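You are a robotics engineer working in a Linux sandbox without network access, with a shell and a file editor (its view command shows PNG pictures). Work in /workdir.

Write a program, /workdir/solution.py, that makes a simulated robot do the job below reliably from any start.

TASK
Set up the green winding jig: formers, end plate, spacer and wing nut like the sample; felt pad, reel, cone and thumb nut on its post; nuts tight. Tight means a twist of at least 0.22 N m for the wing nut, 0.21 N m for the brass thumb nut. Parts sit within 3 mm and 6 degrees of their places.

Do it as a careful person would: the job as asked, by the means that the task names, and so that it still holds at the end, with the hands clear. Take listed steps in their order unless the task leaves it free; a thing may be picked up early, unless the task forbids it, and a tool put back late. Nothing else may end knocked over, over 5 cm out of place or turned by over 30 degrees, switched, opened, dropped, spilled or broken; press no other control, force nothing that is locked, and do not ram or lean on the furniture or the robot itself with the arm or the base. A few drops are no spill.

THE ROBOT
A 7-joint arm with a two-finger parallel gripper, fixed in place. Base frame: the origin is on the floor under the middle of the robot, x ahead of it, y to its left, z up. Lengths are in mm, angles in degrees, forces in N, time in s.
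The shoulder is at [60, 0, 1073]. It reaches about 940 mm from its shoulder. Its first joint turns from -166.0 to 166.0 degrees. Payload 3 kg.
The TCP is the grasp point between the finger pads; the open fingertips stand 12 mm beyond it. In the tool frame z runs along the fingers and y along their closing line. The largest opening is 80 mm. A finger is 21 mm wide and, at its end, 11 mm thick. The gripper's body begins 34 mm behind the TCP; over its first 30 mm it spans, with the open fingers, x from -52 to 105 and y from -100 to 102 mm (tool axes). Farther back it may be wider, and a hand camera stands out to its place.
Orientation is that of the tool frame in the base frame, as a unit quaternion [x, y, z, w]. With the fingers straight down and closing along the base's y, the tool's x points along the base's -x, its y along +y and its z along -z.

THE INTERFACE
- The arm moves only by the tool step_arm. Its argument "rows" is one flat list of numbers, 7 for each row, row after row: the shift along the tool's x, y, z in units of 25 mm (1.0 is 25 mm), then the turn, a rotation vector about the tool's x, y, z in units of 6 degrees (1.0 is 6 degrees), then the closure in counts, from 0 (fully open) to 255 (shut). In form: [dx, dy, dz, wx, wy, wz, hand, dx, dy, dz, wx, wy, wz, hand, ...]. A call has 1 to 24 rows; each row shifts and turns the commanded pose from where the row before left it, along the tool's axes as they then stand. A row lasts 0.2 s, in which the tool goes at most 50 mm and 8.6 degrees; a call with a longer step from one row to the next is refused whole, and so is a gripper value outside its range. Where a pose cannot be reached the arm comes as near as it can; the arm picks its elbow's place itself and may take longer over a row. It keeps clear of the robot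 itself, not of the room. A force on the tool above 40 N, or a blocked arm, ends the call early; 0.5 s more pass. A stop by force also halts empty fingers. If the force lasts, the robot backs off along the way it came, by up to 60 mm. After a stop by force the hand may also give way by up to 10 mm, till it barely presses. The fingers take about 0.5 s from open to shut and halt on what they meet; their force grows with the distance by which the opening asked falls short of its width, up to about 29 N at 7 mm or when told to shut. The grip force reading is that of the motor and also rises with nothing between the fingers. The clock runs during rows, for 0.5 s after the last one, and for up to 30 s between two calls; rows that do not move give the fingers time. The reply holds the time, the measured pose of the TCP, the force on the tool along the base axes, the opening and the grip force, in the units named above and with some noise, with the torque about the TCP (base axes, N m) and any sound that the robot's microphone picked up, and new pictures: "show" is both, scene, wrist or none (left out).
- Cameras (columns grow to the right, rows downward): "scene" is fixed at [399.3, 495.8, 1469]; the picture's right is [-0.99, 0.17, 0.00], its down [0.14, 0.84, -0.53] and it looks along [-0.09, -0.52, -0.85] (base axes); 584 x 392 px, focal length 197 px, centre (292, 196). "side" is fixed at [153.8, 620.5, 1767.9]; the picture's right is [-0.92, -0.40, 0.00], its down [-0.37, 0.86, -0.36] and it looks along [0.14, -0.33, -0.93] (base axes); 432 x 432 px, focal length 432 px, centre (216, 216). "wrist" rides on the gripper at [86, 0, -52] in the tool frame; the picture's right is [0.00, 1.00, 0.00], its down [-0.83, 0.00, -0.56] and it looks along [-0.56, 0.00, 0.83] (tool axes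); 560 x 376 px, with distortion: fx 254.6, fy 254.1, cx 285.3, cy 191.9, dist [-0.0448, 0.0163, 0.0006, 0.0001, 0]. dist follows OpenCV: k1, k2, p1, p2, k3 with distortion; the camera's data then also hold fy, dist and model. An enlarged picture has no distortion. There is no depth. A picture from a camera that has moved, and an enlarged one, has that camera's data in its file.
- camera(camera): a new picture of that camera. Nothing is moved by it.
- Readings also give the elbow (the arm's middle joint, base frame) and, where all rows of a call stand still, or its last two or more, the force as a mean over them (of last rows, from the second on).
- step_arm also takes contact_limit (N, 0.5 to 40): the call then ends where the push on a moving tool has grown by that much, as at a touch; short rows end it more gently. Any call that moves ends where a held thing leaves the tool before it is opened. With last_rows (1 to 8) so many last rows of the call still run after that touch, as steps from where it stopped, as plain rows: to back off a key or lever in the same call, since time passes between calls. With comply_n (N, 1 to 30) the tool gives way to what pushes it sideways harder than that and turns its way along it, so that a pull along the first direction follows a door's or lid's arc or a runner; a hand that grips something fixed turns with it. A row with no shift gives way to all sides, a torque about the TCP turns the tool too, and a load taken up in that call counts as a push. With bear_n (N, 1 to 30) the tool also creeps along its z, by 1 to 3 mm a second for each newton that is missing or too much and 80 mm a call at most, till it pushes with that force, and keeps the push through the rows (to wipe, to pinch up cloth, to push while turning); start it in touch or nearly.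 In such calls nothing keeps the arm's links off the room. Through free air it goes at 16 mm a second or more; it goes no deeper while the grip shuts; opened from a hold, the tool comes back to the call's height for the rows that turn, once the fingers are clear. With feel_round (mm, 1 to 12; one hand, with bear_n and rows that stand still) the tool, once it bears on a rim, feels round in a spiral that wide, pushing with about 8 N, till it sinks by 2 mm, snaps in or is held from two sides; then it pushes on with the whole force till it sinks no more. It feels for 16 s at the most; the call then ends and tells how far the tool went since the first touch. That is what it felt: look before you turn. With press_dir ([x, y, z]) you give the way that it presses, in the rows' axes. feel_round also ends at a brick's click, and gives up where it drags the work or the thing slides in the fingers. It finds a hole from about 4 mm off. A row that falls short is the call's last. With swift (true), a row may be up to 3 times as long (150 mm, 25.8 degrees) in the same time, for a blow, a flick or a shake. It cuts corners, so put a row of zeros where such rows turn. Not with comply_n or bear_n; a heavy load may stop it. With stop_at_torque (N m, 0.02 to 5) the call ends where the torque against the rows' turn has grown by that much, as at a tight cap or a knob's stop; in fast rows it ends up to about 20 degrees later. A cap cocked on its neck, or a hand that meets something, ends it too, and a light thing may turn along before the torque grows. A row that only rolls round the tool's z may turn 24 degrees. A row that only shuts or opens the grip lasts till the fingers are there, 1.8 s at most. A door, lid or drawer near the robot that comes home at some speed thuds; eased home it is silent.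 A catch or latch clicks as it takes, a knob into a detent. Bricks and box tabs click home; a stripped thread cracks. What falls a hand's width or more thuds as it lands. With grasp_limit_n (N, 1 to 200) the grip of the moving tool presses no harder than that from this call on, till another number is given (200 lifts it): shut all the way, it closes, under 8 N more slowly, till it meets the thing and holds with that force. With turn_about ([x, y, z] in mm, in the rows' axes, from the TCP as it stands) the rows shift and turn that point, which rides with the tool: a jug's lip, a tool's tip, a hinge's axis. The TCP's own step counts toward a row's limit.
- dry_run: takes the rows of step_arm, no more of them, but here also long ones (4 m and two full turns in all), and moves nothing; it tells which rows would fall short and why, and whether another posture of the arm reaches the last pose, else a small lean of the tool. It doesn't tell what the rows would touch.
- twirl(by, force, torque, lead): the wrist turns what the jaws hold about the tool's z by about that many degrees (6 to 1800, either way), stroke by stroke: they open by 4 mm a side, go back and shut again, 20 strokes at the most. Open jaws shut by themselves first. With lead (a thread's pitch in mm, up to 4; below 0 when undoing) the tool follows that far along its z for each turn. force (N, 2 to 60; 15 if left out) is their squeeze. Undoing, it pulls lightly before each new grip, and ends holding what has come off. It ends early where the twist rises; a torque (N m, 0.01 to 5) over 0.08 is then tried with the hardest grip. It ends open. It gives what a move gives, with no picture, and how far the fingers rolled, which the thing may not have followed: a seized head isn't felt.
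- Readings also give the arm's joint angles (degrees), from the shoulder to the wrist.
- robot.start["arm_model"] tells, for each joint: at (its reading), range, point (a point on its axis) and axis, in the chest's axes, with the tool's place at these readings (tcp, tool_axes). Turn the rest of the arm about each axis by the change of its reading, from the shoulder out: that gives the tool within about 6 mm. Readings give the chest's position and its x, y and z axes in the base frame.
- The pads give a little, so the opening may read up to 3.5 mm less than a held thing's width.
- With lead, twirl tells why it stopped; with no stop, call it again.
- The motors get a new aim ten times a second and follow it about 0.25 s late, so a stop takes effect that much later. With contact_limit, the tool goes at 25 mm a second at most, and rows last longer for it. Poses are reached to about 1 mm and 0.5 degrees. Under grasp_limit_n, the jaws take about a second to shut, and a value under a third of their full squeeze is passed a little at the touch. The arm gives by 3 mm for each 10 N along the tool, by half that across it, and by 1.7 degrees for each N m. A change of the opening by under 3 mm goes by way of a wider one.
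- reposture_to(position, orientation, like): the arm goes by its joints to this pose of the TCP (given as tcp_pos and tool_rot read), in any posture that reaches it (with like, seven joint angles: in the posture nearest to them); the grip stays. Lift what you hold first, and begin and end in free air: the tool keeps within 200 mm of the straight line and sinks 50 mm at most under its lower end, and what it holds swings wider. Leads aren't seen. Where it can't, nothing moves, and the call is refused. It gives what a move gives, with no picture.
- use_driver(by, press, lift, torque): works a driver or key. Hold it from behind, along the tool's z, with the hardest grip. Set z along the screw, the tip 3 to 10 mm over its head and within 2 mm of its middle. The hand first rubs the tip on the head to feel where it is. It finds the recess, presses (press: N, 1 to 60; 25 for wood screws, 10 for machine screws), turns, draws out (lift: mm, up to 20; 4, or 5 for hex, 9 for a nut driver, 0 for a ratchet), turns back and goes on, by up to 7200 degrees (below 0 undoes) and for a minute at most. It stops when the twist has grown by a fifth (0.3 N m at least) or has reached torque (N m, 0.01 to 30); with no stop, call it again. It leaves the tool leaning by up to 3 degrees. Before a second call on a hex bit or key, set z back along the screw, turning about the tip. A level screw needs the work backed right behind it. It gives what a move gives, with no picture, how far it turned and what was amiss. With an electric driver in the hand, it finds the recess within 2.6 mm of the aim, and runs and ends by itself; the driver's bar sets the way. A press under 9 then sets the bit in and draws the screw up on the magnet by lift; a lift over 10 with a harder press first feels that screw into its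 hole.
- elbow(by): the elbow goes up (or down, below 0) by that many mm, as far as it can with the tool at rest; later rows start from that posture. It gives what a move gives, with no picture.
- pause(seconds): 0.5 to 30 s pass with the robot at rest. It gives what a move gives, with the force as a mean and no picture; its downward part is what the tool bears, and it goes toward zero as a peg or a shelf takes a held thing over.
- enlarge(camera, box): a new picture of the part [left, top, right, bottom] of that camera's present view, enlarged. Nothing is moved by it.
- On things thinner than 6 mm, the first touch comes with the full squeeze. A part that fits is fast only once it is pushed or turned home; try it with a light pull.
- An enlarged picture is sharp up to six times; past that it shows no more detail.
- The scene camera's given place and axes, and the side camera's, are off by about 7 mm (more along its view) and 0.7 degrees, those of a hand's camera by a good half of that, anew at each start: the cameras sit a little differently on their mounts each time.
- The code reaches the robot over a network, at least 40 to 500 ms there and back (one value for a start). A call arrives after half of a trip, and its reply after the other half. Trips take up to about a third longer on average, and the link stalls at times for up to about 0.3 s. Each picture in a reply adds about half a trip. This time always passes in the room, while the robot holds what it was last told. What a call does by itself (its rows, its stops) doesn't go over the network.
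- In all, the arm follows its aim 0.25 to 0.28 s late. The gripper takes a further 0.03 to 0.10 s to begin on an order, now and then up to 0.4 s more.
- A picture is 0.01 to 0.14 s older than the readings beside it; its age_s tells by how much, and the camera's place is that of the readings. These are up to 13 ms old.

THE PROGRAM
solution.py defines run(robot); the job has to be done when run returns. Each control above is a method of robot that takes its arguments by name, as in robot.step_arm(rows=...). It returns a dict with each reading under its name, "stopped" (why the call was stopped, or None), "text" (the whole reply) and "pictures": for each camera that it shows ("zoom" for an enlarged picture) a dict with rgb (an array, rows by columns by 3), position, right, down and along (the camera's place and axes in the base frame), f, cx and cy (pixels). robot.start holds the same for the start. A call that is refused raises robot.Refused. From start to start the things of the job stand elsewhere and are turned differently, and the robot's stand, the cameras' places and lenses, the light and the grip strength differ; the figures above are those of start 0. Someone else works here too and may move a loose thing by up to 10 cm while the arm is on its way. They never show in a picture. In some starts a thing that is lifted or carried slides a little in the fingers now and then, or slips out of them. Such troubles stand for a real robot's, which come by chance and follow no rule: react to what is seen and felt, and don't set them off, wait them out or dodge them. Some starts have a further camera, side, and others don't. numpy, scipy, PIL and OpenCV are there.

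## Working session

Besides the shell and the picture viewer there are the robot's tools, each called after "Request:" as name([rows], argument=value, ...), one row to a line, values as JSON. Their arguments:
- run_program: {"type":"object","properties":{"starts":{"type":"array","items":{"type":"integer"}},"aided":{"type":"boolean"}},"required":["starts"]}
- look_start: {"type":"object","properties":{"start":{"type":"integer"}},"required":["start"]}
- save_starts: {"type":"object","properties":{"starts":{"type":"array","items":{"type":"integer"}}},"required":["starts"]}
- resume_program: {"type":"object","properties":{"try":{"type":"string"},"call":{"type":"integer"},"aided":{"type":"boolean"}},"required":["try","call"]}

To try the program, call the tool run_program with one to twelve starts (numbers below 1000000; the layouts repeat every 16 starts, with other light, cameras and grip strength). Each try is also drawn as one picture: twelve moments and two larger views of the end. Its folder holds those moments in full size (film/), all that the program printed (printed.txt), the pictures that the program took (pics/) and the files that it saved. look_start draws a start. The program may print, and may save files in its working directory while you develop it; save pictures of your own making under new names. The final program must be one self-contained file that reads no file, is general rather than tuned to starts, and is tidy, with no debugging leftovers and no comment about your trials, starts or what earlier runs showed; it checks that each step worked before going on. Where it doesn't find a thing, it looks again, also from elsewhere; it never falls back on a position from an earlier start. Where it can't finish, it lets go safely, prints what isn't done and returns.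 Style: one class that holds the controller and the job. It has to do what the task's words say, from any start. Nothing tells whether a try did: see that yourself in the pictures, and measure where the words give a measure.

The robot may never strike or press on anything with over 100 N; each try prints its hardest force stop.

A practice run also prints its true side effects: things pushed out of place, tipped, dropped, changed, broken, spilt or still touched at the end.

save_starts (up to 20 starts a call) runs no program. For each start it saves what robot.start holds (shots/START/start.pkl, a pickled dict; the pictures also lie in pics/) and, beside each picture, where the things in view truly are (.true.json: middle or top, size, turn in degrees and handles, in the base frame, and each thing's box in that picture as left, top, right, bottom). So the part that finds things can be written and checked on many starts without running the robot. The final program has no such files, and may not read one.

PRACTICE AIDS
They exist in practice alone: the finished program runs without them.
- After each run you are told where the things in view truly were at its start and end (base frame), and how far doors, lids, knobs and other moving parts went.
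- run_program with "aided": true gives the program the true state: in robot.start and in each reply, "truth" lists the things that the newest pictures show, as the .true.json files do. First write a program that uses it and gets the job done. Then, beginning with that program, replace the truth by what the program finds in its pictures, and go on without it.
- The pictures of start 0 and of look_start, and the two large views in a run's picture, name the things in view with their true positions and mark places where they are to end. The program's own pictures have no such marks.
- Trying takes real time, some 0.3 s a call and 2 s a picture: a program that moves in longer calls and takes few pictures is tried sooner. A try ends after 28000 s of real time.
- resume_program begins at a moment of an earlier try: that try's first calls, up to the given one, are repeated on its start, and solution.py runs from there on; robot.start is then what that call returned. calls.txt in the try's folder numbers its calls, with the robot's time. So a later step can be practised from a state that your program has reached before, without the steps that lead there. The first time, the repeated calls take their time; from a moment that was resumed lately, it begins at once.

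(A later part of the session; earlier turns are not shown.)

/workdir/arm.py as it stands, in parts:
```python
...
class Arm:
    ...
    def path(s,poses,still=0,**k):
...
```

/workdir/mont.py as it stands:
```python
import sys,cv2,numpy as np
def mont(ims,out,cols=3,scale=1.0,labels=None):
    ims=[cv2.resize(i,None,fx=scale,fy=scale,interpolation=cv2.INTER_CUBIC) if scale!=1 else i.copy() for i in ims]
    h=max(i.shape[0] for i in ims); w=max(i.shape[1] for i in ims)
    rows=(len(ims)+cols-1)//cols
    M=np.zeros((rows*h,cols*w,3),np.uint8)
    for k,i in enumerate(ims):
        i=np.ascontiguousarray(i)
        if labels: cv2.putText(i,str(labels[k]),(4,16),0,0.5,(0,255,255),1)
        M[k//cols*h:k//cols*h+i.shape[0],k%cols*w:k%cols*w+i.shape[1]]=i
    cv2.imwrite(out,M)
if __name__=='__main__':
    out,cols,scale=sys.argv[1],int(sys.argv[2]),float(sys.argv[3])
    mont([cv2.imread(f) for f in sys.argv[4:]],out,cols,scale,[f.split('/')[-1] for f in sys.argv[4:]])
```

```bash
cd /workdir; ls; ls runs; cat devlib.py; cat arm.py
```

```text
__pycache__
arm.py
devlib.py
fitlib.py
jigfit.py
jigfit2.py
mont.py
partfit.py
pics
runs
shots
solution.py
start0
tmp
002_start1
003_start1
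004_start1
005_start2
005_start4
006_start13
007_start13
008_start13
009_start13
010_start6
import numpy as np, pickle, json
from scipy.spatial.transform import Rotation as Rot
def down(yaw, lean=0.0):
    """fingers down; tool x points along base direction yaw (deg). lean: turn about tool y"""
    a=np.radians(yaw)
    x=np.array([np.cos(a),np.sin(a),0]); z=np.array([0,0,-1.0])
    return np.column_stack([x,np.cross(z,x),z])@Rot.from_euler('y',lean,degrees=True).as_matrix()
class Dev:
    def __init__(s,robot):
        s.r=robot; s.last=robot.start; s.hand=0 if robot.start['width']>79 else 255; s.n=0; s.sync()
    def sync(s):
        s.p=np.array(s.last['tcp_pos'],float); s.R=Rot.from_quat(s.last['tool_rot']).as_matrix()
    def rows_to(s,p,R,step=45,turn=8,p0=None,R0=None):
        p0=s.p if p0 is None else p0; R0=s.R if R0 is None else R0
        rv=Rot.from_matrix(R0.T@R).as_rotvec(); d=np.array(p)-p0
        n=max(1,int(np.ceil(max(np.linalg.norm(d)/step,np.degrees(np.linalg.norm(rv))/turn))))
        rows=[]
        for i in range(n):
            Ri=R0@Rot.from_rotvec(rv*i/n).as_matrix()
            rows.append(list(Ri.T@d/n/25)+list(np.degrees(rv)/n/6)+[s.hand])
        return rows
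    def send(s,rows,show='none',**k):
        for i in range(0,len(rows),24):
            s.last=s.r.step_arm(rows=[float(v) for r in rows[i:i+24] for v in r],show=show if i+24>=len(rows) else 'none',**k)
            if s.last['stopped']: break
        s.sync(); return s.last
    def go(s,p,R=None,step=45,turn=8,show='none',settle=0,**k):
        R=s.R if R is None else R
        r=s.send(s.rows_to(p,R,step,turn)+[[0]*6+[s.hand]]*settle,show,**k)
        print('go',np.round(p,1),'err',np.round(s.p-p,2),np.round(np.degrees(Rot.from_matrix(s.R@R.T).as_rotvec()),2),'F',r['ft_force'],'T',r['torque'],'w',r['width'],r['finger_force'],'t',r['clock'],r['stopped'],r['joint angles'])
        return r
    def grip(s,h,**k):
        s.hand=h; r=s.send([[0]*6+[h]],**k); print('grip',h,r['width'],r['finger_force'],r['stopped'],r['clock']); return r
    def save(s,name,r):
        pickle.dump(r,open(name+'.pkl','wb'))
def ray(c,u,v):
    d=np.array(c['right'])*(u-c['cx'])/c['f']+np.array(c['down'])*(v-c['cy'])/c['f']+np.array(c['along'])
    return np.array(c['position']),d
def onz(c,u,v,z):
    o,d=ray(c,u,v); return o+d*(z-o[2])/d[2]
CAM=np.array([86,0,-52.]); ALONG=np.array([-0.5624,0,0.8269])
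def look_pose(t,dist,yaw,lean=0):
    R=down(yaw,lean); c=np.array(t,float)-R@ALONG*dist
    return c-R@CAM,R
def project(c,P):
    d=np.atleast_2d(P)-np.array(c['position'])
    x,y,z=d@np.array(c['right']),d@np.array(c['down']),d@np.array(c['along'])
    x,y=x/z,y/z
    if 'dist' in c and c['dist'] is not None:
        k1,k2,p1,p2,k3=c['dist']; r2=x*x+y*y; g=1+k1*r2+k2*r2*r2+k3*r2**3
        x,y=x*g+2*p1*x*y+p2*(r2+2*x*x),y*g+p1*(r2+2*y*y)+2*p2*x*y
    return np.stack([c['f']*x+c['cx'],c.get('fy',c['f'])*y+c['cy']],-1)
def zoom(d,t,half,name=None):
    c=d.r.camera(camera='wrist')['pictures']['wrist']
    u,v=project(c,t)[0]; h=half*c['f']/np.linalg.norm(np.array(t)-c['position'])
    r=d.r.enlarge(camera='wrist',box=[int(max(0,u-h)),int(max(0,v-h)),int(min(560,u+h)),int(min(376,v+h))])
    z=r['pictures']['zoom']; print(name,z['rgb'].shape,{k:v for k,v in z.items() if k!='rgb'})
    if name: pickle.dump(dict(full=c,zoom=z,truth=r.get('truth'),p=d.p,R=d.R),open(name+'.pkl','wb'))
    return r
class Kin:
    def __init__(s,st):
        m=st['arm_model']; s.at=np.array(m['at']); s.rng=np.array(m['range']); s.pt=np.array(m['point'])+[0,0,1073]; s.ax=np.array(m['axis'])
        s.ax/=np.linalg.norm(s.ax,axis=1)[:,None]
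        s.tcp=np.array(m['tcp'])+[0,0,1073]; s.R=np.array(m['tool_axes']).T
    def fk(s,q):
        R=np.eye(3); t=np.zeros(3); pts=[]; axs=[]
        for i in range(7):
            p=R@s.pt[i]+t; a=R@s.ax[i]; pts.append(p); axs.append(a)
            Ri=Rot.from_rotvec(a*np.radians(q[i]-s.at[i])).as_matrix()
            R=Ri@R; t=Ri@(t-p)+p
        return R@s.tcp+t,R@s.R,np.array(pts),np.array(axs)
def truth(r):
    return {t['name']:t for t in r['truth']}
from devlib import *
class Arm:
    def __init__(s,robot):
        s.r=robot; s.log=open('log.txt','w'); s.take(robot.start); s.ap,s.aR=s.p.copy(),s.R.copy()
        s.hand=255 if robot.start['finger_force']>3 else int(round((80-robot.start['width'])/80*255)); s.hand=max(0,s.hand)
    def P(s,*a): print(*a,file=s.log,flush=True)
    def take(s,r):
        s.last=r; s.p=np.array(r['tcp_pos'],float); s.R=Rot.from_quat(r['tool_rot']).as_matrix(); return r
    def sync(s): s.ap,s.aR=s.p.copy(),s.R.copy()
    def rep(s,tag):
        r=s.last; s.P(tag,'p',s.p.tolist(),'yaw %.1f'%np.degrees(np.arctan2(s.R[1,0],s.R[0,0])),'F',r['ft_force'],'T',r['torque'],'w',r['width'],r['finger_force'],'t',r['clock'],'j7',r['joint angles'][6],r['stopped'] or '',r.get('sound',''))
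    def path(s,poses,still=0,**k):
        rows=[];p0,R0=s.ap,s.aR
        for p,R in poses:
            rows.append([*(R0.T@(p-p0)/25),*(np.degrees(Rot.from_matrix(R0.T@R).as_rotvec())/6),s.hand]); p0,R0=p,R
        rows+=[[0]*6+[s.hand]]*still
        for i in range(0,len(rows),24):
            r=s.take(s.r.step_arm(rows=[float(v) for q in rows[i:i+24] for v in q],show='none',**k))
            if r['stopped']:
                d=p0-s.ap; L=np.linalg.norm(d)
                if "row's line" in r['stopped'] and L>0: s.ap=s.ap+d*((s.p-s.ap)@d)/L**2
                else: s.sync()
                return r
        s.ap,s.aR=p0,R0
        if 'bear_n' in k or 'comply_n' in k: s.sync()
        return r
    def go(s,p,R=None,step=40,turn=8,rv=None,**k):
        p=np.array(p,float); R=s.aR if R is None else R
        if rv is None: rv=Rot.from_matrix(R@s.aR.T).as_rotvec()
        n=max(1,int(np.ceil(max(np.linalg.norm(p-s.ap)/step,np.degrees(np.linalg.norm(rv))/turn))))
        return s.path([(s.ap+(p-s.ap)*i/n,Rot.from_rotvec(rv*i/n).as_matrix()@s.aR) for i in range(1,n+1)],**k)
    def yawto(s,p,yaw,period=360,**k):
        cur=np.degrees(np.arctan2(s.aR[1,0],s.aR[0,0])); j7=s.last['joint angles'][6]
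        daz=np.degrees(np.arctan2(p[1],p[0]-60)-np.arctan2(s.p[1],s.p[0]-60))
        c=[yaw-cur+period*i for i in range(-6,7)]; dy=min(c,key=lambda d:abs(j7+daz-d+45))
        s.go(p,rv=np.array([0,0,np.radians(dy)]),**k); s.go(p,down(cur+dy)); return cur+dy
    def grip(s,w,**k):
        s.hand=int(np.clip(round((80-w)/80*255),0,255)); return s.path([],still=1,**k)
    def shot(s,name,t,half):
        c=s.r.camera(camera='wrist')['pictures']['wrist']
        u,v=project(c,t)[0]; h=half*c['f']/np.linalg.norm(np.array(t)-c['position'])
        z=s.r.enlarge(camera='wrist',box=[int(max(0,u-h)),int(max(0,v-h*.67)),int(min(560,u+h)),int(min(376,v+h*.67))])['pictures']['zoom']
        pickle.dump(dict(full=c,zoom=z,p=s.p,R=s.R),open(name+'.pkl','wb'))
    def descend(s,xy,z,lim=4,step=3):
        """stepwise with lateral correction"""
        while s.p[2]>z+.5:
            e=np.append(np.array(xy)-s.p[:2],0)
            r=s.go(s.ap+e*.7+[0,0,-min(step,s.p[2]-z)],step=1,contact_limit=lim); s.rep('   d %s'%np.round(s.p[:2]-xy,2))
            if r['stopped']: return False
        return True
PARTS={'largest former':(598.63,107.51,38.9,56,15),'large former':(428.69,237.4,193.65,48,15),'small former':(664.47,29.55,32.7,40,15),'smallest former':(565.6,217.16,40,32,15),'end plate':(447.33,420.5,99.4,46,10),'spacer':(314.76,256.49,225,22,16),'wing':(521.46,148.88,157,16,8.5),'felt':(651.55,199.89,200,44,8),'reel':(555.48,335.22,220,54,44),'cone':(349.23,527.71,225,28,16),'thumb':(90.12,525.44,225,30,14)}
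J=Rot.from_euler('z',135,degrees=True).as_matrix(); SP=(np.array([301.74,391.29,0])+J@[49.44,0.05,0])[:2]; PO=(np.array([301.74,391.29,0])+J@[-70.47,0.03,0])[:2]
def pick(a,n,tcp):
    x,y,yaw,w,h=PARTS[n]
    a.go([*a.ap[:2],960]); a.yawto([x,y,960],yaw,180); a.grip(min(80,w+14))
    a.go([x,y,760+tcp+25]); a.descend([x,y],760+tcp,step=13); a.grip(0); a.rep('grip '+n); dz=a.p[2]-760
    a.shot(n+'_table',a.p-[0,0,tcp-h],max(w*.9,25))
    a.go(a.ap+[0,0,20],step=10); a.go([x,y,960]); a.rep('lift'); return dz
```

```bash
cd /workdir; cat fitlib.py; cat jigfit2.py; cat partfit.py
```

```text
import numpy as np, cv2, pickle
from scipy.spatial.transform import Rotation as Rot
from scipy.optimize import least_squares
from scipy.ndimage import map_coordinates
HALF=0.5
class View:
    def __init__(s,pic):
        s.rgb=pic['rgb']; s.R0=np.column_stack([pic['right'],pic['down'],pic['along']]); s.R0=Rot.from_matrix(s.R0).as_matrix()
        s.t0=np.array(pic['position'],float); s.f=np.array([pic['f'],pic.get('fy',pic['f'])]); s.c=np.array([pic['cx'],pic['cy']])
        s.dist=pic.get('dist'); s.img=cv2.GaussianBlur(np.sqrt(s.rgb.astype(np.float32)+8)*16,(0,0),0.7)
    def pose(s,m):
        return s.R0@Rot.from_rotvec(np.radians(m[3:6])).as_matrix(), s.t0+s.R0@m[:3]
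    def project(s,P,m):
        R,t=s.pose(m); q=(P-t)@R; x=q[:,:2]/np.maximum(q[:,2:],1)
        if s.dist is not None:
            k1,k2,p1,p2,k3=s.dist; r2=(x*x).sum(1); a,b=x.T; g=1+k1*r2+k2*r2*r2+k3*r2**3
            x=np.column_stack([a*g+2*p1*a*b+p2*(r2+2*a*a),b*g+p1*(r2+2*b*b)+2*p2*a*b])
        return x*s.f+s.c-(m[6+(s.dist is not None)] if len(m)>6 else HALF)
def outline(a,b,r,n):
    """n points round a rounded rectangle; pts, normals"""
    if a==b==r:
        t=np.arange(n)*2*np.pi/n; N=np.column_stack([np.cos(t),np.sin(t)]); return N*r,N
    P=[];N=[]
    for k,(sx,sy) in enumerate([(1,1),(-1,1),(-1,-1),(1,-1)]):
        c=np.array([sx*(a-r),sy*(b-r)])
        if r>3:
            t=(np.arange(n//6)+.5)/(n//6)*np.pi/2+k*np.pi/2; nn=np.column_stack([np.cos(t),np.sin(t)]); P.append(c+r*nn); N.append(nn)
        d=[c*[-1,1],c*[1,-1]][k%2]; nn=np.array([[0,1],[-1,0],[0,-1],[1,0]][k],float)
        if np.linalg.norm(d-c)>1:
            u=np.linspace(.1,.9,n//6)[:,None]; P.append(c+(d-c)*u+r*nn); N.append(np.tile(nn,(len(u),1)))
    return np.vstack(P),np.vstack(N)
def sdf(p,xy):
    x,y,a,b,r=p[:5]; q=np.abs(xy-[x,y])-[a-r,b-r]
    return np.linalg.norm(np.maximum(q,0),axis=-1)+np.minimum(q.max(-1),0)-r
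def hidden(solids,P,c):
    h=np.zeros(len(P),bool); d=c-P; L=np.linalg.norm(d,axis=1); d=d/L[:,None]
    for p in solids:
        dz=np.where(np.abs(d[:,2])<1e-6,1e-6,d[:,2]); ta,tb=(p[5]+.2-P[:,2])/dz,(p[6]-.2-P[:,2])/dz
        mid=np.array([p[0],p[1],(p[5]+p[6])/2]); rad=np.linalg.norm([p[2],p[3],(p[6]-p[5])/2]); tc=((mid-P)*d).sum(1)
        t0=np.maximum.reduce([np.minimum(ta,tb),tc-rad,0*ta]); t1=np.minimum(np.maximum(ta,tb),tc+rad)
        t=t0[:,None]+(t1-t0)[:,None]*np.linspace(0,1,30)
        h|=(t1>t0)&(sdf(p,P[:,None,:2]+t[...,None]*d[:,None,:2]).min(1)<-.2)
    return h
def edges(prisms,c):
    """prisms: (x,y,a,b,r,z0,z1,flags,n). flags t,b,s; h=hole"""
    P=[];T=[];I=[]
    for i,p in enumerate(prisms):
        x,y,a,b,r,z0,z1,fl,n=p
        o,N=outline(a,b,r,n); o=o+[x,y]
        for k,z in (('t',z1),('b',z0)):
            if k in fl: P.append(np.column_stack([o,np.full(len(o),z)])); T.append(np.column_stack([-N[:,1],N[:,0],0*N[:,0]])); I+=[(i,k)]*len(o)
        if 's' in fl:
            if a==b==r:
                v=c[:2]-[x,y]; an=np.arctan2(v[1],v[0]); da=np.arccos(min(1,r/np.linalg.norm(v)))
                S=[np.array([x,y])+r*np.array([np.cos(an+k*da),np.sin(an+k*da)]) for k in(1,-1)]
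            else: S=[np.array([x+i_*a,y+j*b]) for i_ in(1,-1) for j in(1,-1)]
            for q in S:
                z=z0+(z1-z0)*np.linspace(.1,.9,n//3); P.append(np.column_stack([np.tile(q,(len(z),1)),z])); T.append(np.tile([0,0,1.],(len(z),1))); I+=[(i,'s')]*len(z)
    return np.vstack(P),np.vstack(T),I
def search(v,uv,nrm,rng):
    s=np.arange(-rng-1,rng+1.01,.5); tan=nrm[:,::-1]*[1,-1]
    prof=0
    for k in(-1.5,0,1.5):
        g=(uv+k*tan)[:,None]+s[None,:,None]*nrm[:,None]
        prof=prof+cv2.remap(v.img,g[...,0].astype(np.float32),g[...,1].astype(np.float32),cv2.INTER_LINEAR,borderMode=cv2.BORDER_REPLICATE)/3
    G=np.linalg.norm(prof[:,2:]-prof[:,:-2],axis=2); s=s[1:-1]
    pk=(G[:,1:-1]>=G[:,2:])&(G[:,1:-1]>G[:,:-2])
    sc=np.where(pk,np.sqrt(G[:,1:-1])*np.exp(-.5*(s[1:-1]/(rng*.7))**2),0)
    i=sc.argmax(1)+1; r=np.arange(len(uv)); a,b,c=G[r,i-1],G[r,i],G[r,i+1]
    off=s[i]+.5*np.clip(.5*(a-c)/np.minimum(a-2*b+c,-1e-6),-1,1)
    return off,np.where(sc.max(1)>0,b,0)
def fit(views,build,x0,free,ranges,prior=None,verbose=True):
    """build(x,k)->(prisms,R,t,mount)"""
    x=np.array(x0,float); free=np.array(free)
    for rng in ranges:
        obs=[]
        for k,v in enumerate(views):
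            pr,R,t,m=build(x,k); c=R.T@(v.pose(m)[1]-t); P,T,I=edges(pr,c)
            vis=~hidden([p for p in pr if 'h' not in p[7]],P,c)
            uv=v.project(P@R.T+t,m); tt=v.project((P+.1*T)@R.T+t,m)-uv; L=np.linalg.norm(tt,axis=1); tt/=L[:,None]+1e-9; n=tt[:,::-1]*[1,-1]
            H,W=v.rgb.shape[:2]; vis&=(uv>4).all(1)&(uv<[W-5,H-5]).all(1)
            px=v.f[0]/np.linalg.norm(c); 
            off,g=search(v,uv,n,max(2,rng*px)); vis&=g>3
            obs.append((vis,uv+off[:,None]*n,n,np.sqrt(np.minimum(g,25)/25)/np.sqrt(px),c,I,px))
        def res(y):
            xx=x.copy(); xx[free]=y; out=[]
            for k,(v,(vis,q,n,w,c,I,px)) in enumerate(zip(views,obs)):
                pr,R,t,m=build(xx,k); P,_,_=edges(pr,c)
                out.append((((v.project(P@R.T+t,m)-q)*n).sum(1)*w)[vis])
            if prior is not None: out.append(prior(xx))
            return np.concatenate(out)
        sol=least_squares(res,x[free],loss='cauchy',f_scale=max(.3,rng/5),max_nfev=6,x_scale='jac')
        x[free]=sol.x
        if verbose: print(rng,'n',len(sol.fun),'mad',np.median(np.abs(sol.fun)).round(3))
    return x,obs
def draw(v,build,x,k,obs=None,scale=2):
    pr,R,t,m=build(x,k); c=R.T@(v.pose(m)[1]-t); P,T,I=edges(pr,c); vis=~hidden([p for p in pr if 'h' not in p[7]],P,c)
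    im=cv2.resize(v.rgb[:,:,::-1],None,fx=scale,fy=scale,interpolation=cv2.INTER_CUBIC)
    for u in v.project(P@R.T+t,m)[vis]:
        if np.abs(u).max()<5000: cv2.circle(im,tuple(((u+.5)*scale*8-4).astype(int)),8,(255,0,255),-1,cv2.LINE_AA,3)
    return im
def Rz(a): return Rot.from_euler('z',a,degrees=True).as_matrix()
from jigfit import *
x=pickle.load(open('tmp/jx.pkl','rb'))
for n,v in dict(sx=50,fz=54,fz0=46,bz=122,tz=153,pz=96,tr=3.8).items(): x[N.index(n)]=v
x,obs=fit(zs,build,x,ix('sx sy fr fz fz0 px py dr dz bz tz pz'),[3,2,1.5])
fr=ix('x y yaw m0 m1 m2 m3 m4 m5 a b h ba bb br bh h0 sx sy fr fz fz0 px py dr dz bz tz pz bw bl tr pr')
x,obs=fit(zs,build,x,fr,[1.5,1,.7,.7])
print({n:round(float(v),2) for n,v in zip(N,x)})
pickle.dump(x,open('tmp/jx2.pkl','wb'))
mont([draw(zs[k],build,x,k,scale=1.5) for k in (2,5,8,20)],'tmp/m.png',2)
from fitlib import *
from mont import mont
D='runs/008_start13/'
m=pickle.load(open('tmp/jx2.pkl','rb'))[4:12]
def C(r,z0,z1,fl,n=36,x=0): return (x,0,r,r,r,z0,z1,fl,n)
def S(a,b,z0,z1,fl): return (0,0,a,b,b,z0,z1,fl,60)
M={}
for n,w,l in (('largest former',76,116),('large former',68,106),('small former',60,96),('smallest former',52,86)):
    M[n]=(dict(a=l/2,b=w/2,ca=l/2-10,cb=w/2-10,fh=2,h=15,ha=8.5,hb=4.5),lambda p:[S(p.a,p.b,0,p.fh,'t'),S(p.ca,p.cb,p.fh,p.h,'t'),(0,0,p.ha,p.hb,0,0,p.h,'th',36)])
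M['end plate']=(dict(a=40,b=23,h=10,ha=8.5,hb=4.5),lambda p:[S(p.a,p.b,0,p.h,'tb'),(0,0,p.ha,p.hb,0,0,p.h,'th',36)])
M['aluminium spacer']=(dict(r=11,h=16,hr=4.5),lambda p:[C(p.r,0,p.h,'tbs'),C(p.hr,0,p.h,'th')])
M['red felt pad']=(dict(r=22,h=7.5,hr=4.5,hh=7.5),lambda p:[C(p.r,0,p.h,'tb'),C(p.hr,0,p.hh,'th')])
M['copper reel']=(dict(r=27,h=44,f=2.5,wr=23.5,hr=7),lambda p:[C(p.r,0,p.f,'t'),C(p.wr,p.f,p.h-p.f,'sb'),C(p.r,p.h-p.f,p.h,'tb'),C(p.hr,0,p.h,'th')])
M['black cone']=(dict(r=14,h=16,z=6,hr=4.5),lambda p:[C(p.r,p.z,p.h,'tbs'),C(p.hr,0,p.h,'th')])
M['brass thumb nut']=(dict(r=15,tr=14,h=14,z=5,hr=4.2),lambda p:[C(p.r,p.z,p.h-1,'bs'),C(p.tr,p.z,p.h,'t'),C(p.hr,0,p.h,'th')])
M['wing nut']=(dict(r=8,h=8,hr=4.2),lambda p:[C(p.r,0,p.h,'tb'),C(p.hr,0,p.h,'th')])
ims=[]
for name,(d0,fn) in M.items():
    S_=[pickle.load(open(D+name.replace(' ','_')+'%d.pkl'%k,'rb')) for k in range(4)]
    t=[t for t in S_[0]['truth'] if t['name']==name][0]
    vs=[View(s['zoom']) for s in S_]
    def build(x,k): return fn(type('P',(),dict(zip(d0,x[3:])))),Rz(x[2]),np.array([x[0],x[1],760]),m
    x=[*t['centre'][:2],t['yaw']+90]+list(d0.values())
    fr=[0,1]+([2] if 'a' in d0 else [])+list(range(3,len(x)))
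    x,obs=fit(vs,build,x,fr,[2,1.5,1,.6,.6],verbose=False)
    print(name,x[:3].round(2),t['centre'],t['yaw']+90,{n:round(float(v),2) for n,v in zip(d0,x[3:])})
    ims+=[draw(vs[k],build,x,k,scale=1) for k in (1,2)]
mont(ims[:2]+ims[10:],'tmp/m.png',4,.8)
```

View /workdir/start0/pics/000_scene.png

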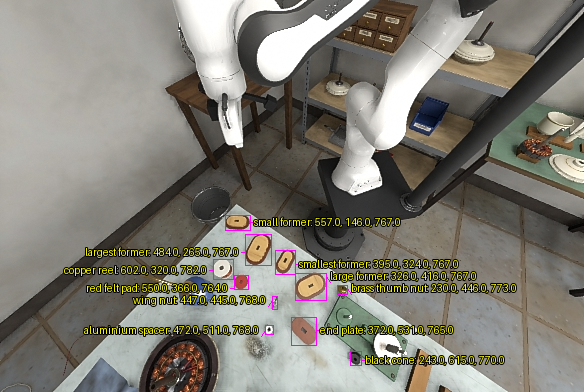

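View /workdir/start0/pics/000_side.png

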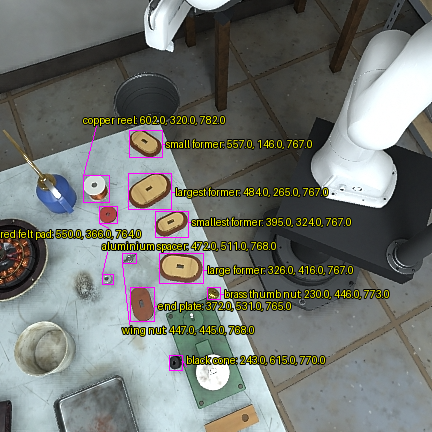

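```bash
cd /workdir; ls shots/0 shots/0/pics tmp runs/008_start13 runs/009_start13; cat shots/0/pics/*scene*.true.json | python3 -c "
import json,sys
d=json.load(sys.stdin)
for t in (d if isinstance(d,list) else d['things']): print(t)
"; cat jigfit.py; cat mont.py
```

```text
runs/008_start13:
aluminium_spacer0.pkl
aluminium_spacer1.pkl
aluminium_spacer2.pkl
aluminium_spacer3.pkl
black_cone0.pkl
black_cone1.pkl
black_cone2.pkl
black_cone3.pkl
brass_thumb_nut0.pkl
brass_thumb_nut1.pkl
brass_thumb_nut2.pkl
brass_thumb_nut3.pkl
calls.txt
copper_reel0.pkl
copper_reel1.pkl
copper_reel2.pkl
copper_reel3.pkl
end_plate0.pkl
end_plate1.pkl
end_plate2.pkl
end_plate3.pkl
film
film.png
large_former0.pkl
large_former1.pkl
large_former2.pkl
large_former3.pkl
largest_former0.pkl
largest_former1.pkl
largest_former2.pkl
largest_former3.pkl
log.txt
pics
printed.txt
red_felt_pad0.pkl
red_felt_pad1.pkl
red_felt_pad2.pkl
red_felt_pad3.pkl
sample_former_set0.pkl
sample_former_set1.pkl
sample_former_set2.pkl
sample_former_set3.pkl
small_former0.pkl
small_former1.pkl
small_former2.pkl
small_former3.pkl
smallest_former0.pkl
smallest_former1.pkl
smallest_former2.pkl
smallest_former3.pkl
solution.py
wing_nut0.pkl
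wing_nut1.pkl
wing_nut2.pkl
wing_nut3.pkl

runs/009_start13:
calls.txt
end plate_done.pkl
end plate_hand.pkl
end plate_table.pkl
film
film.png
large former_done.pkl
large former_hand.pkl
large former_table.pkl
largest former_done.pkl
largest former_hand.pkl
largest former_table.pkl
log.txt
pics
printed.txt
small former_done.pkl
small former_hand.pkl
small former_table.pkl
smallest former_done.pkl
smallest former_hand.pkl
smallest former_table.pkl
solution.py
spacer_done.pkl
spacer_hand.pkl
spacer_table.pkl

shots/0:
pics
start.pkl

shots/0/pics:
000_scene.json
000_scene.png
000_scene.true.json
000_side.json
000_side.png
000_side.true.json
000_wrist.json
000_wrist.png
000_wrist.true.json

tmp:
hand.py
jx.pkl
jx2.pkl
m.png
m2.png
side0.png
side1.png
side2.png
side3.png
{'name': 'largest former', 'centre': [484.0, 265.0, 767.0], 'size': [76.0, 116.0, 15.0], 'yaw': -32.0, 'tilt': 0, 'foot_top_z': [760.0, 775.0], 'box': [245, 234, 271, 265]}
{'name': 'large former', 'centre': [326.0, 416.0, 767.0], 'size': [68.0, 106.0, 15.0], 'yaw': 106.0, 'tilt': 0, 'foot_top_z': [760.0, 775.0], 'box': [295, 273, 326, 300]}
{'name': 'small former', 'centre': [557.0, 146.0, 767.0], 'size': [60.0, 96.0, 15.0], 'yaw': -103.0, 'tilt': 0, 'foot_top_z': [760.0, 775.0], 'box': [225, 215, 250, 230]}
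{'name': 'smallest former', 'centre': [395.0, 324.0, 767.0], 'size': [52.0, 86.0, 15.0], 'yaw': -39.0, 'tilt': 0, 'foot_top_z': [760.0, 775.0], 'box': [275, 250, 295, 274]}
{'name': 'end plate', 'centre': [372.0, 531.0, 765.0], 'size': [46.0, 80.0, 10.0], 'yaw': -139.0, 'tilt': 0, 'foot_top_z': [760.0, 770.0], 'box': [291, 317, 316, 345]}
{'name': 'aluminium spacer', 'centre': [472.0, 511.0, 768.0], 'size': [22.0, 22.0, 16.0], 'yaw': -56.0, 'tilt': 0, 'foot_top_z': [760.0, 776.0], 'box': [265, 325, 273, 334]}
{'name': 'red felt pad', 'centre': [550.0, 366.0, 764.0], 'size': [44.0, 44.0, 8.0], 'yaw': -57.0, 'tilt': 0, 'foot_top_z': [760.0, 768.0], 'box': [234, 275, 248, 289]}
{'name': 'copper reel', 'centre': [602.0, 320.0, 782.0], 'size': [54.0, 54.0, 44.0], 'yaw': -45.0, 'tilt': 0, 'foot_top_z': [760.0, 804.0], 'box': [213, 259, 233, 279]}
{'name': 'black cone', 'centre': [243.0, 615.0, 770.0], 'size': [28.0, 28.0, 16.0], 'yaw': -157.0, 'tilt': 37, 'foot_top_z': [753.0, 786.0], 'box': [350, 351, 361, 365]}
{'name': 'wing nut', 'centre': [447.0, 445.0, 768.0], 'size': [37.0, 17.0, 17.0], 'yaw': 58.0, 'tilt': 0, 'foot_top_z': [760.0, 777.0], 'box': [272, 296, 277, 309]}
{'name': 'brass thumb nut', 'centre': [230.0, 446.0, 773.0], 'size': [30.0, 30.0, 14.0], 'yaw': 8.0, 'tilt': 50, 'foot_top_z': [753.0, 793.0], 'box': [337, 285, 347, 294]}
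from fitlib import *
from mont import mont
import sys
D='runs/006_start13/'
S=[pickle.load(open(D+'sp%d.pkl'%k,'rb')) for k in range(12)]; Pp=[pickle.load(open(D+'po%d.pkl'%k,'rb')) for k in range(12)]
full=[View(s['full']) for s in S]; zs=[View(s['zoom']) for s in S+Pp]
c0=np.array([300,385,0])+Rz(135)@[0,-5,0]+Rz(135)@[2,0,0]
P0=dict(x=c0[0],y=c0[1],yaw=135,z=760,m0=0,m1=0,m2=0,m3=0,m4=0,m5=0,h0=.5,h1=.5,a=107,b=54,h=12,ba=98.5,bb=45.3,br=4.6,bh=14,sx=47,sy=0,fr=35,fz=50,fz0=43,px=-72,py=0,dr=23,dz=18,bw=4.3,bl=8,bz=118,tz=148,tr=3.9,pr=4,pz=100,cx0=-15,cw=15,ch=36,hr=28)
N=list(P0)
def build(x,k):
    p=type('P',(),dict(zip(N,x)))
    pr=[(0,0,p.a,p.b,0,0,p.h,'t',60)]+[(i*p.ba,j*p.bb,p.br,p.br,p.br,p.h,p.bh,'t',16) for i in(1,-1) for j in(1,-1)]
    pr+=[(p.sx,p.sy,p.fr,p.fr,p.fr,p.fz0,p.fz,'tb',48),(p.sx,p.sy,p.hr,p.hr,p.hr,p.h,p.fz0,'',6),(p.px,p.py,p.dr,p.dr,p.dr,p.h,p.dz,'t',36),
     (p.sx,p.sy,p.bw,p.bl,0,p.fz,p.bz,'tbs',24),(p.sx,p.sy,p.tr,p.tr,p.tr,p.bz,p.tz,'ts',24),(p.px,p.py,p.pr,p.pr,p.pr,p.dz,p.pz,'ts',24),(p.cx0+20,0,20,p.cw,0,p.h,p.ch,'',6)]
    return pr,Rz(p.yaw),np.array([p.x,p.y,p.z]),x[4:12]
ix=lambda s:[N.index(n) for n in s.split()]
def only(keep):
    def b(x,k):
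        pr,R,t,m=build(x,k); return [q if i in keep else q[:7]+('',6) for i,q in enumerate(pr)],R,t,m
    return b
if __name__=='__main__':
  x=np.array(list(P0.values()),float)
  x,obs=fit(full,only(range(5)),x,ix('x y yaw m0 m1 m2 m3 m4 m5'),[9,7,5,3,2])
  x,obs=fit(full+zs,only(range(5)),x,ix('x y yaw m0 m1 m2 m3 m4 m5 a b h ba bb br bh h0 h1'),[2,1.5,1])
  print({n:round(float(v),2) for n,v in zip(N,x)})
  pickle.dump(x,open('tmp/jx.pkl','wb'))
  mont([draw(zs[k],build,x,k,scale=1) for k in (2,5,8,10,14,20)],'tmp/m.png')
import sys,cv2,numpy as np
def mont(ims,out,cols=3,scale=1.0,labels=None):
    ims=[cv2.resize(i,None,fx=scale,fy=scale,interpolation=cv2.INTER_CUBIC) if scale!=1 else i.copy() for i in ims]
    h=max(i.shape[0] for i in ims); w=max(i.shape[1] for i in ims)
    rows=(len(ims)+cols-1)//cols
    M=np.zeros((rows*h,cols*w,3),np.uint8)
    for k,i in enumerate(ims):
        i=np.ascontiguousarray(i)
        if labels: cv2.putText(i,str(labels[k]),(4,16),0,0.5,(0,255,255),1)
        M[k//cols*h:k//cols*h+i.shape[0],k%cols*w:k%cols*w+i.shape[1]]=i
    cv2.imwrite(out,M)
if __name__=='__main__':
    out,cols,scale=sys.argv[1],int(sys.argv[2]),float(sys.argv[3])
    mont([cv2.imread(f) for f in sys.argv[4:]],out,cols,scale,[f.split('/')[-1] for f in sys.argv[4:]])
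```

```bash
cd /workdir; cat > tmp/a.py <<'E'
import pickle,sys,cv2
sys.path.insert(0,'/workdir')
from mont import mont
D='runs/008_start13/'
ims=[]
for n in ['large_former','end_plate','aluminium_spacer','wing_nut','red_felt_pad','copper_reel','black_cone','brass_thumb_nut','sample_former_set']:
    for k in (0,2):
        s=pickle.load(open(D+n+'%d.pkl'%k,'rb')); ims.append(cv2.resize(s['zoom']['rgb'][:,:,::-1],(300,300)))
mont(ims,'tmp/m.png',6)
E
python3 tmp/a.py
python3 - <<'E'
import json,glob,numpy as np
for k in range(16):
    T={}
    for f in glob.glob(f'/workdir/shots/{k}/pics/*.true.json'):
        d=json.load(open(f))
        for t in (d if isinstance(d,list) else d['things']): T[t['name']]=t
    print(k,'side' if glob.glob(f'/workdir/shots/{k}/pics/*side.png') else '', '; '.join('%s %d,%d%s'%(n.split()[0][:8]+('' if 'former' not in n else 'F'),*t['centre'][:2],(' T%d z%d'%(t['tilt'],t['centre'][2]-760)) if t['tilt']>2 or t['foot_top_z'][0]>762 else '') for n,t in T.items()))
E
```

```text
0 side largestF 484,265; largeF 326,416; smallF 557,146; smallestF 395,324; end 372,531; aluminiu 472,511; red 550,366; copper 602,320; black 243,615 T37 z10; wing 447,445; brass 230,446 T50 z13
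1 side largestF 677,255; largeF 523,203; smallF 863,11; smallestF 643,92; end 561,391; aluminiu 715,36; red 774,-64; copper 729,142; black 489,461; wing 555,306; brass 408,540
2 side largestF 701,-307; largeF 825,-70; smallF 692,-468; smallestF 689,-166; end 807,101; aluminiu 697,-98; red 773,-495; copper 792,-415; black 844,62 T90 z13; wing 799,-221; brass 768,186
3 side largestF 727,157; largeF 581,302; smallF 806,57; smallestF 687,251; end 646,437; aluminiu 742,352; red 797,231; copper 871,158; black 315,477; wing 541,499; brass 560,390
4 side largestF 301,535; largeF 200,454; smallF 366,240; smallestF 287,330; end 394,429; aluminiu 122,390; red 486,261; copper 455,152; black 43,686; wing 215,609; brass 149,479 T90 z15; oil 562,364
5 side largestF 580,119; largeF 381,220; smallF 628,-7; smallestF 487,154; end 548,325; aluminiu 390,440; red 745,35; copper 620,237; black 330,491; wing 381,528; brass 460,366
6 side largestF 586,184; largeF 408,293; smallF 660,94; smallestF 553,299; end 507,374; aluminiu 493,214; red 659,256; copper 709,214; black 396,520; wing 454,477; brass 330,533
7 side largestF 181,-638; largeF 367,-426; smallF 98,-708; smallestF 237,-538; end 553,-447; aluminiu 288,-613; red 392,-631; copper 202,-770; black 447,-526; wing 337,-678; brass 571,-363; cone 608,-226; sampleF 711,-195
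8 side largestF 647,184; largeF 506,325; smallF 733,39; smallestF 581,256; end 631,388; aluminiu 694,118; red 690,299; copper 784,171; black 495,532; wing 538,189; brass 540,489
9 side largestF 745,142; largeF 567,245; smallF 828,40; smallestF 694,289; end 587,499; aluminiu 519,541; red 837,286; copper 629,373; black 469,594; wing 874,145; brass 415,396 T26 z10; cone 368,537
10 side largestF 615,286; largeF 515,374; smallF 737,136; smallestF 595,486; end 541,561; aluminiu 474,598; red 689,361; copper 826,226; black 327,704; wing 634,208; brass 473,630
11 side largestF 403,199; largeF 259,356; smallF 491,98; smallestF 352,289; end 337,461; aluminiu 187,624; red 555,164; copper 427,369; black 279,536; wing 503,248; brass 133,651; cone 14,608; sampleF -18,711
12 side largestF 427,576; largeF 316,739; smallF 532,659; smallestF 306,577; end 199,743; aluminiu 185,662; red 445,691; copper 602,535; black 140,515; wing 523,532; brass 80,692
13 side largestF 599,107; largeF 429,237; smallF 665,29; smallestF 566,217; end 448,420; aluminiu 315,256; red 652,199; copper 556,334; black 350,527; wing 522,148; brass 91,525; cone 191,502; sampleF 159,605
14 side largestF 239,-636; largeF 418,-483; smallF 154,-716; smallestF 355,-575; end 626,-440; aluminiu 268,-553; red 530,-518; copper 299,-762; black 468,-328; wing 459,-596; brass 650,-437 T0 z17
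15 side largestF 620,-293; largeF 569,-76; smallF 782,-142; smallestF 632,-198; end 787,-25; aluminiu 726,152; red 588,-430; copper 727,-360; black 588,151 T0 z20; wing 725,-461; brass 681,230 T45 z12
```

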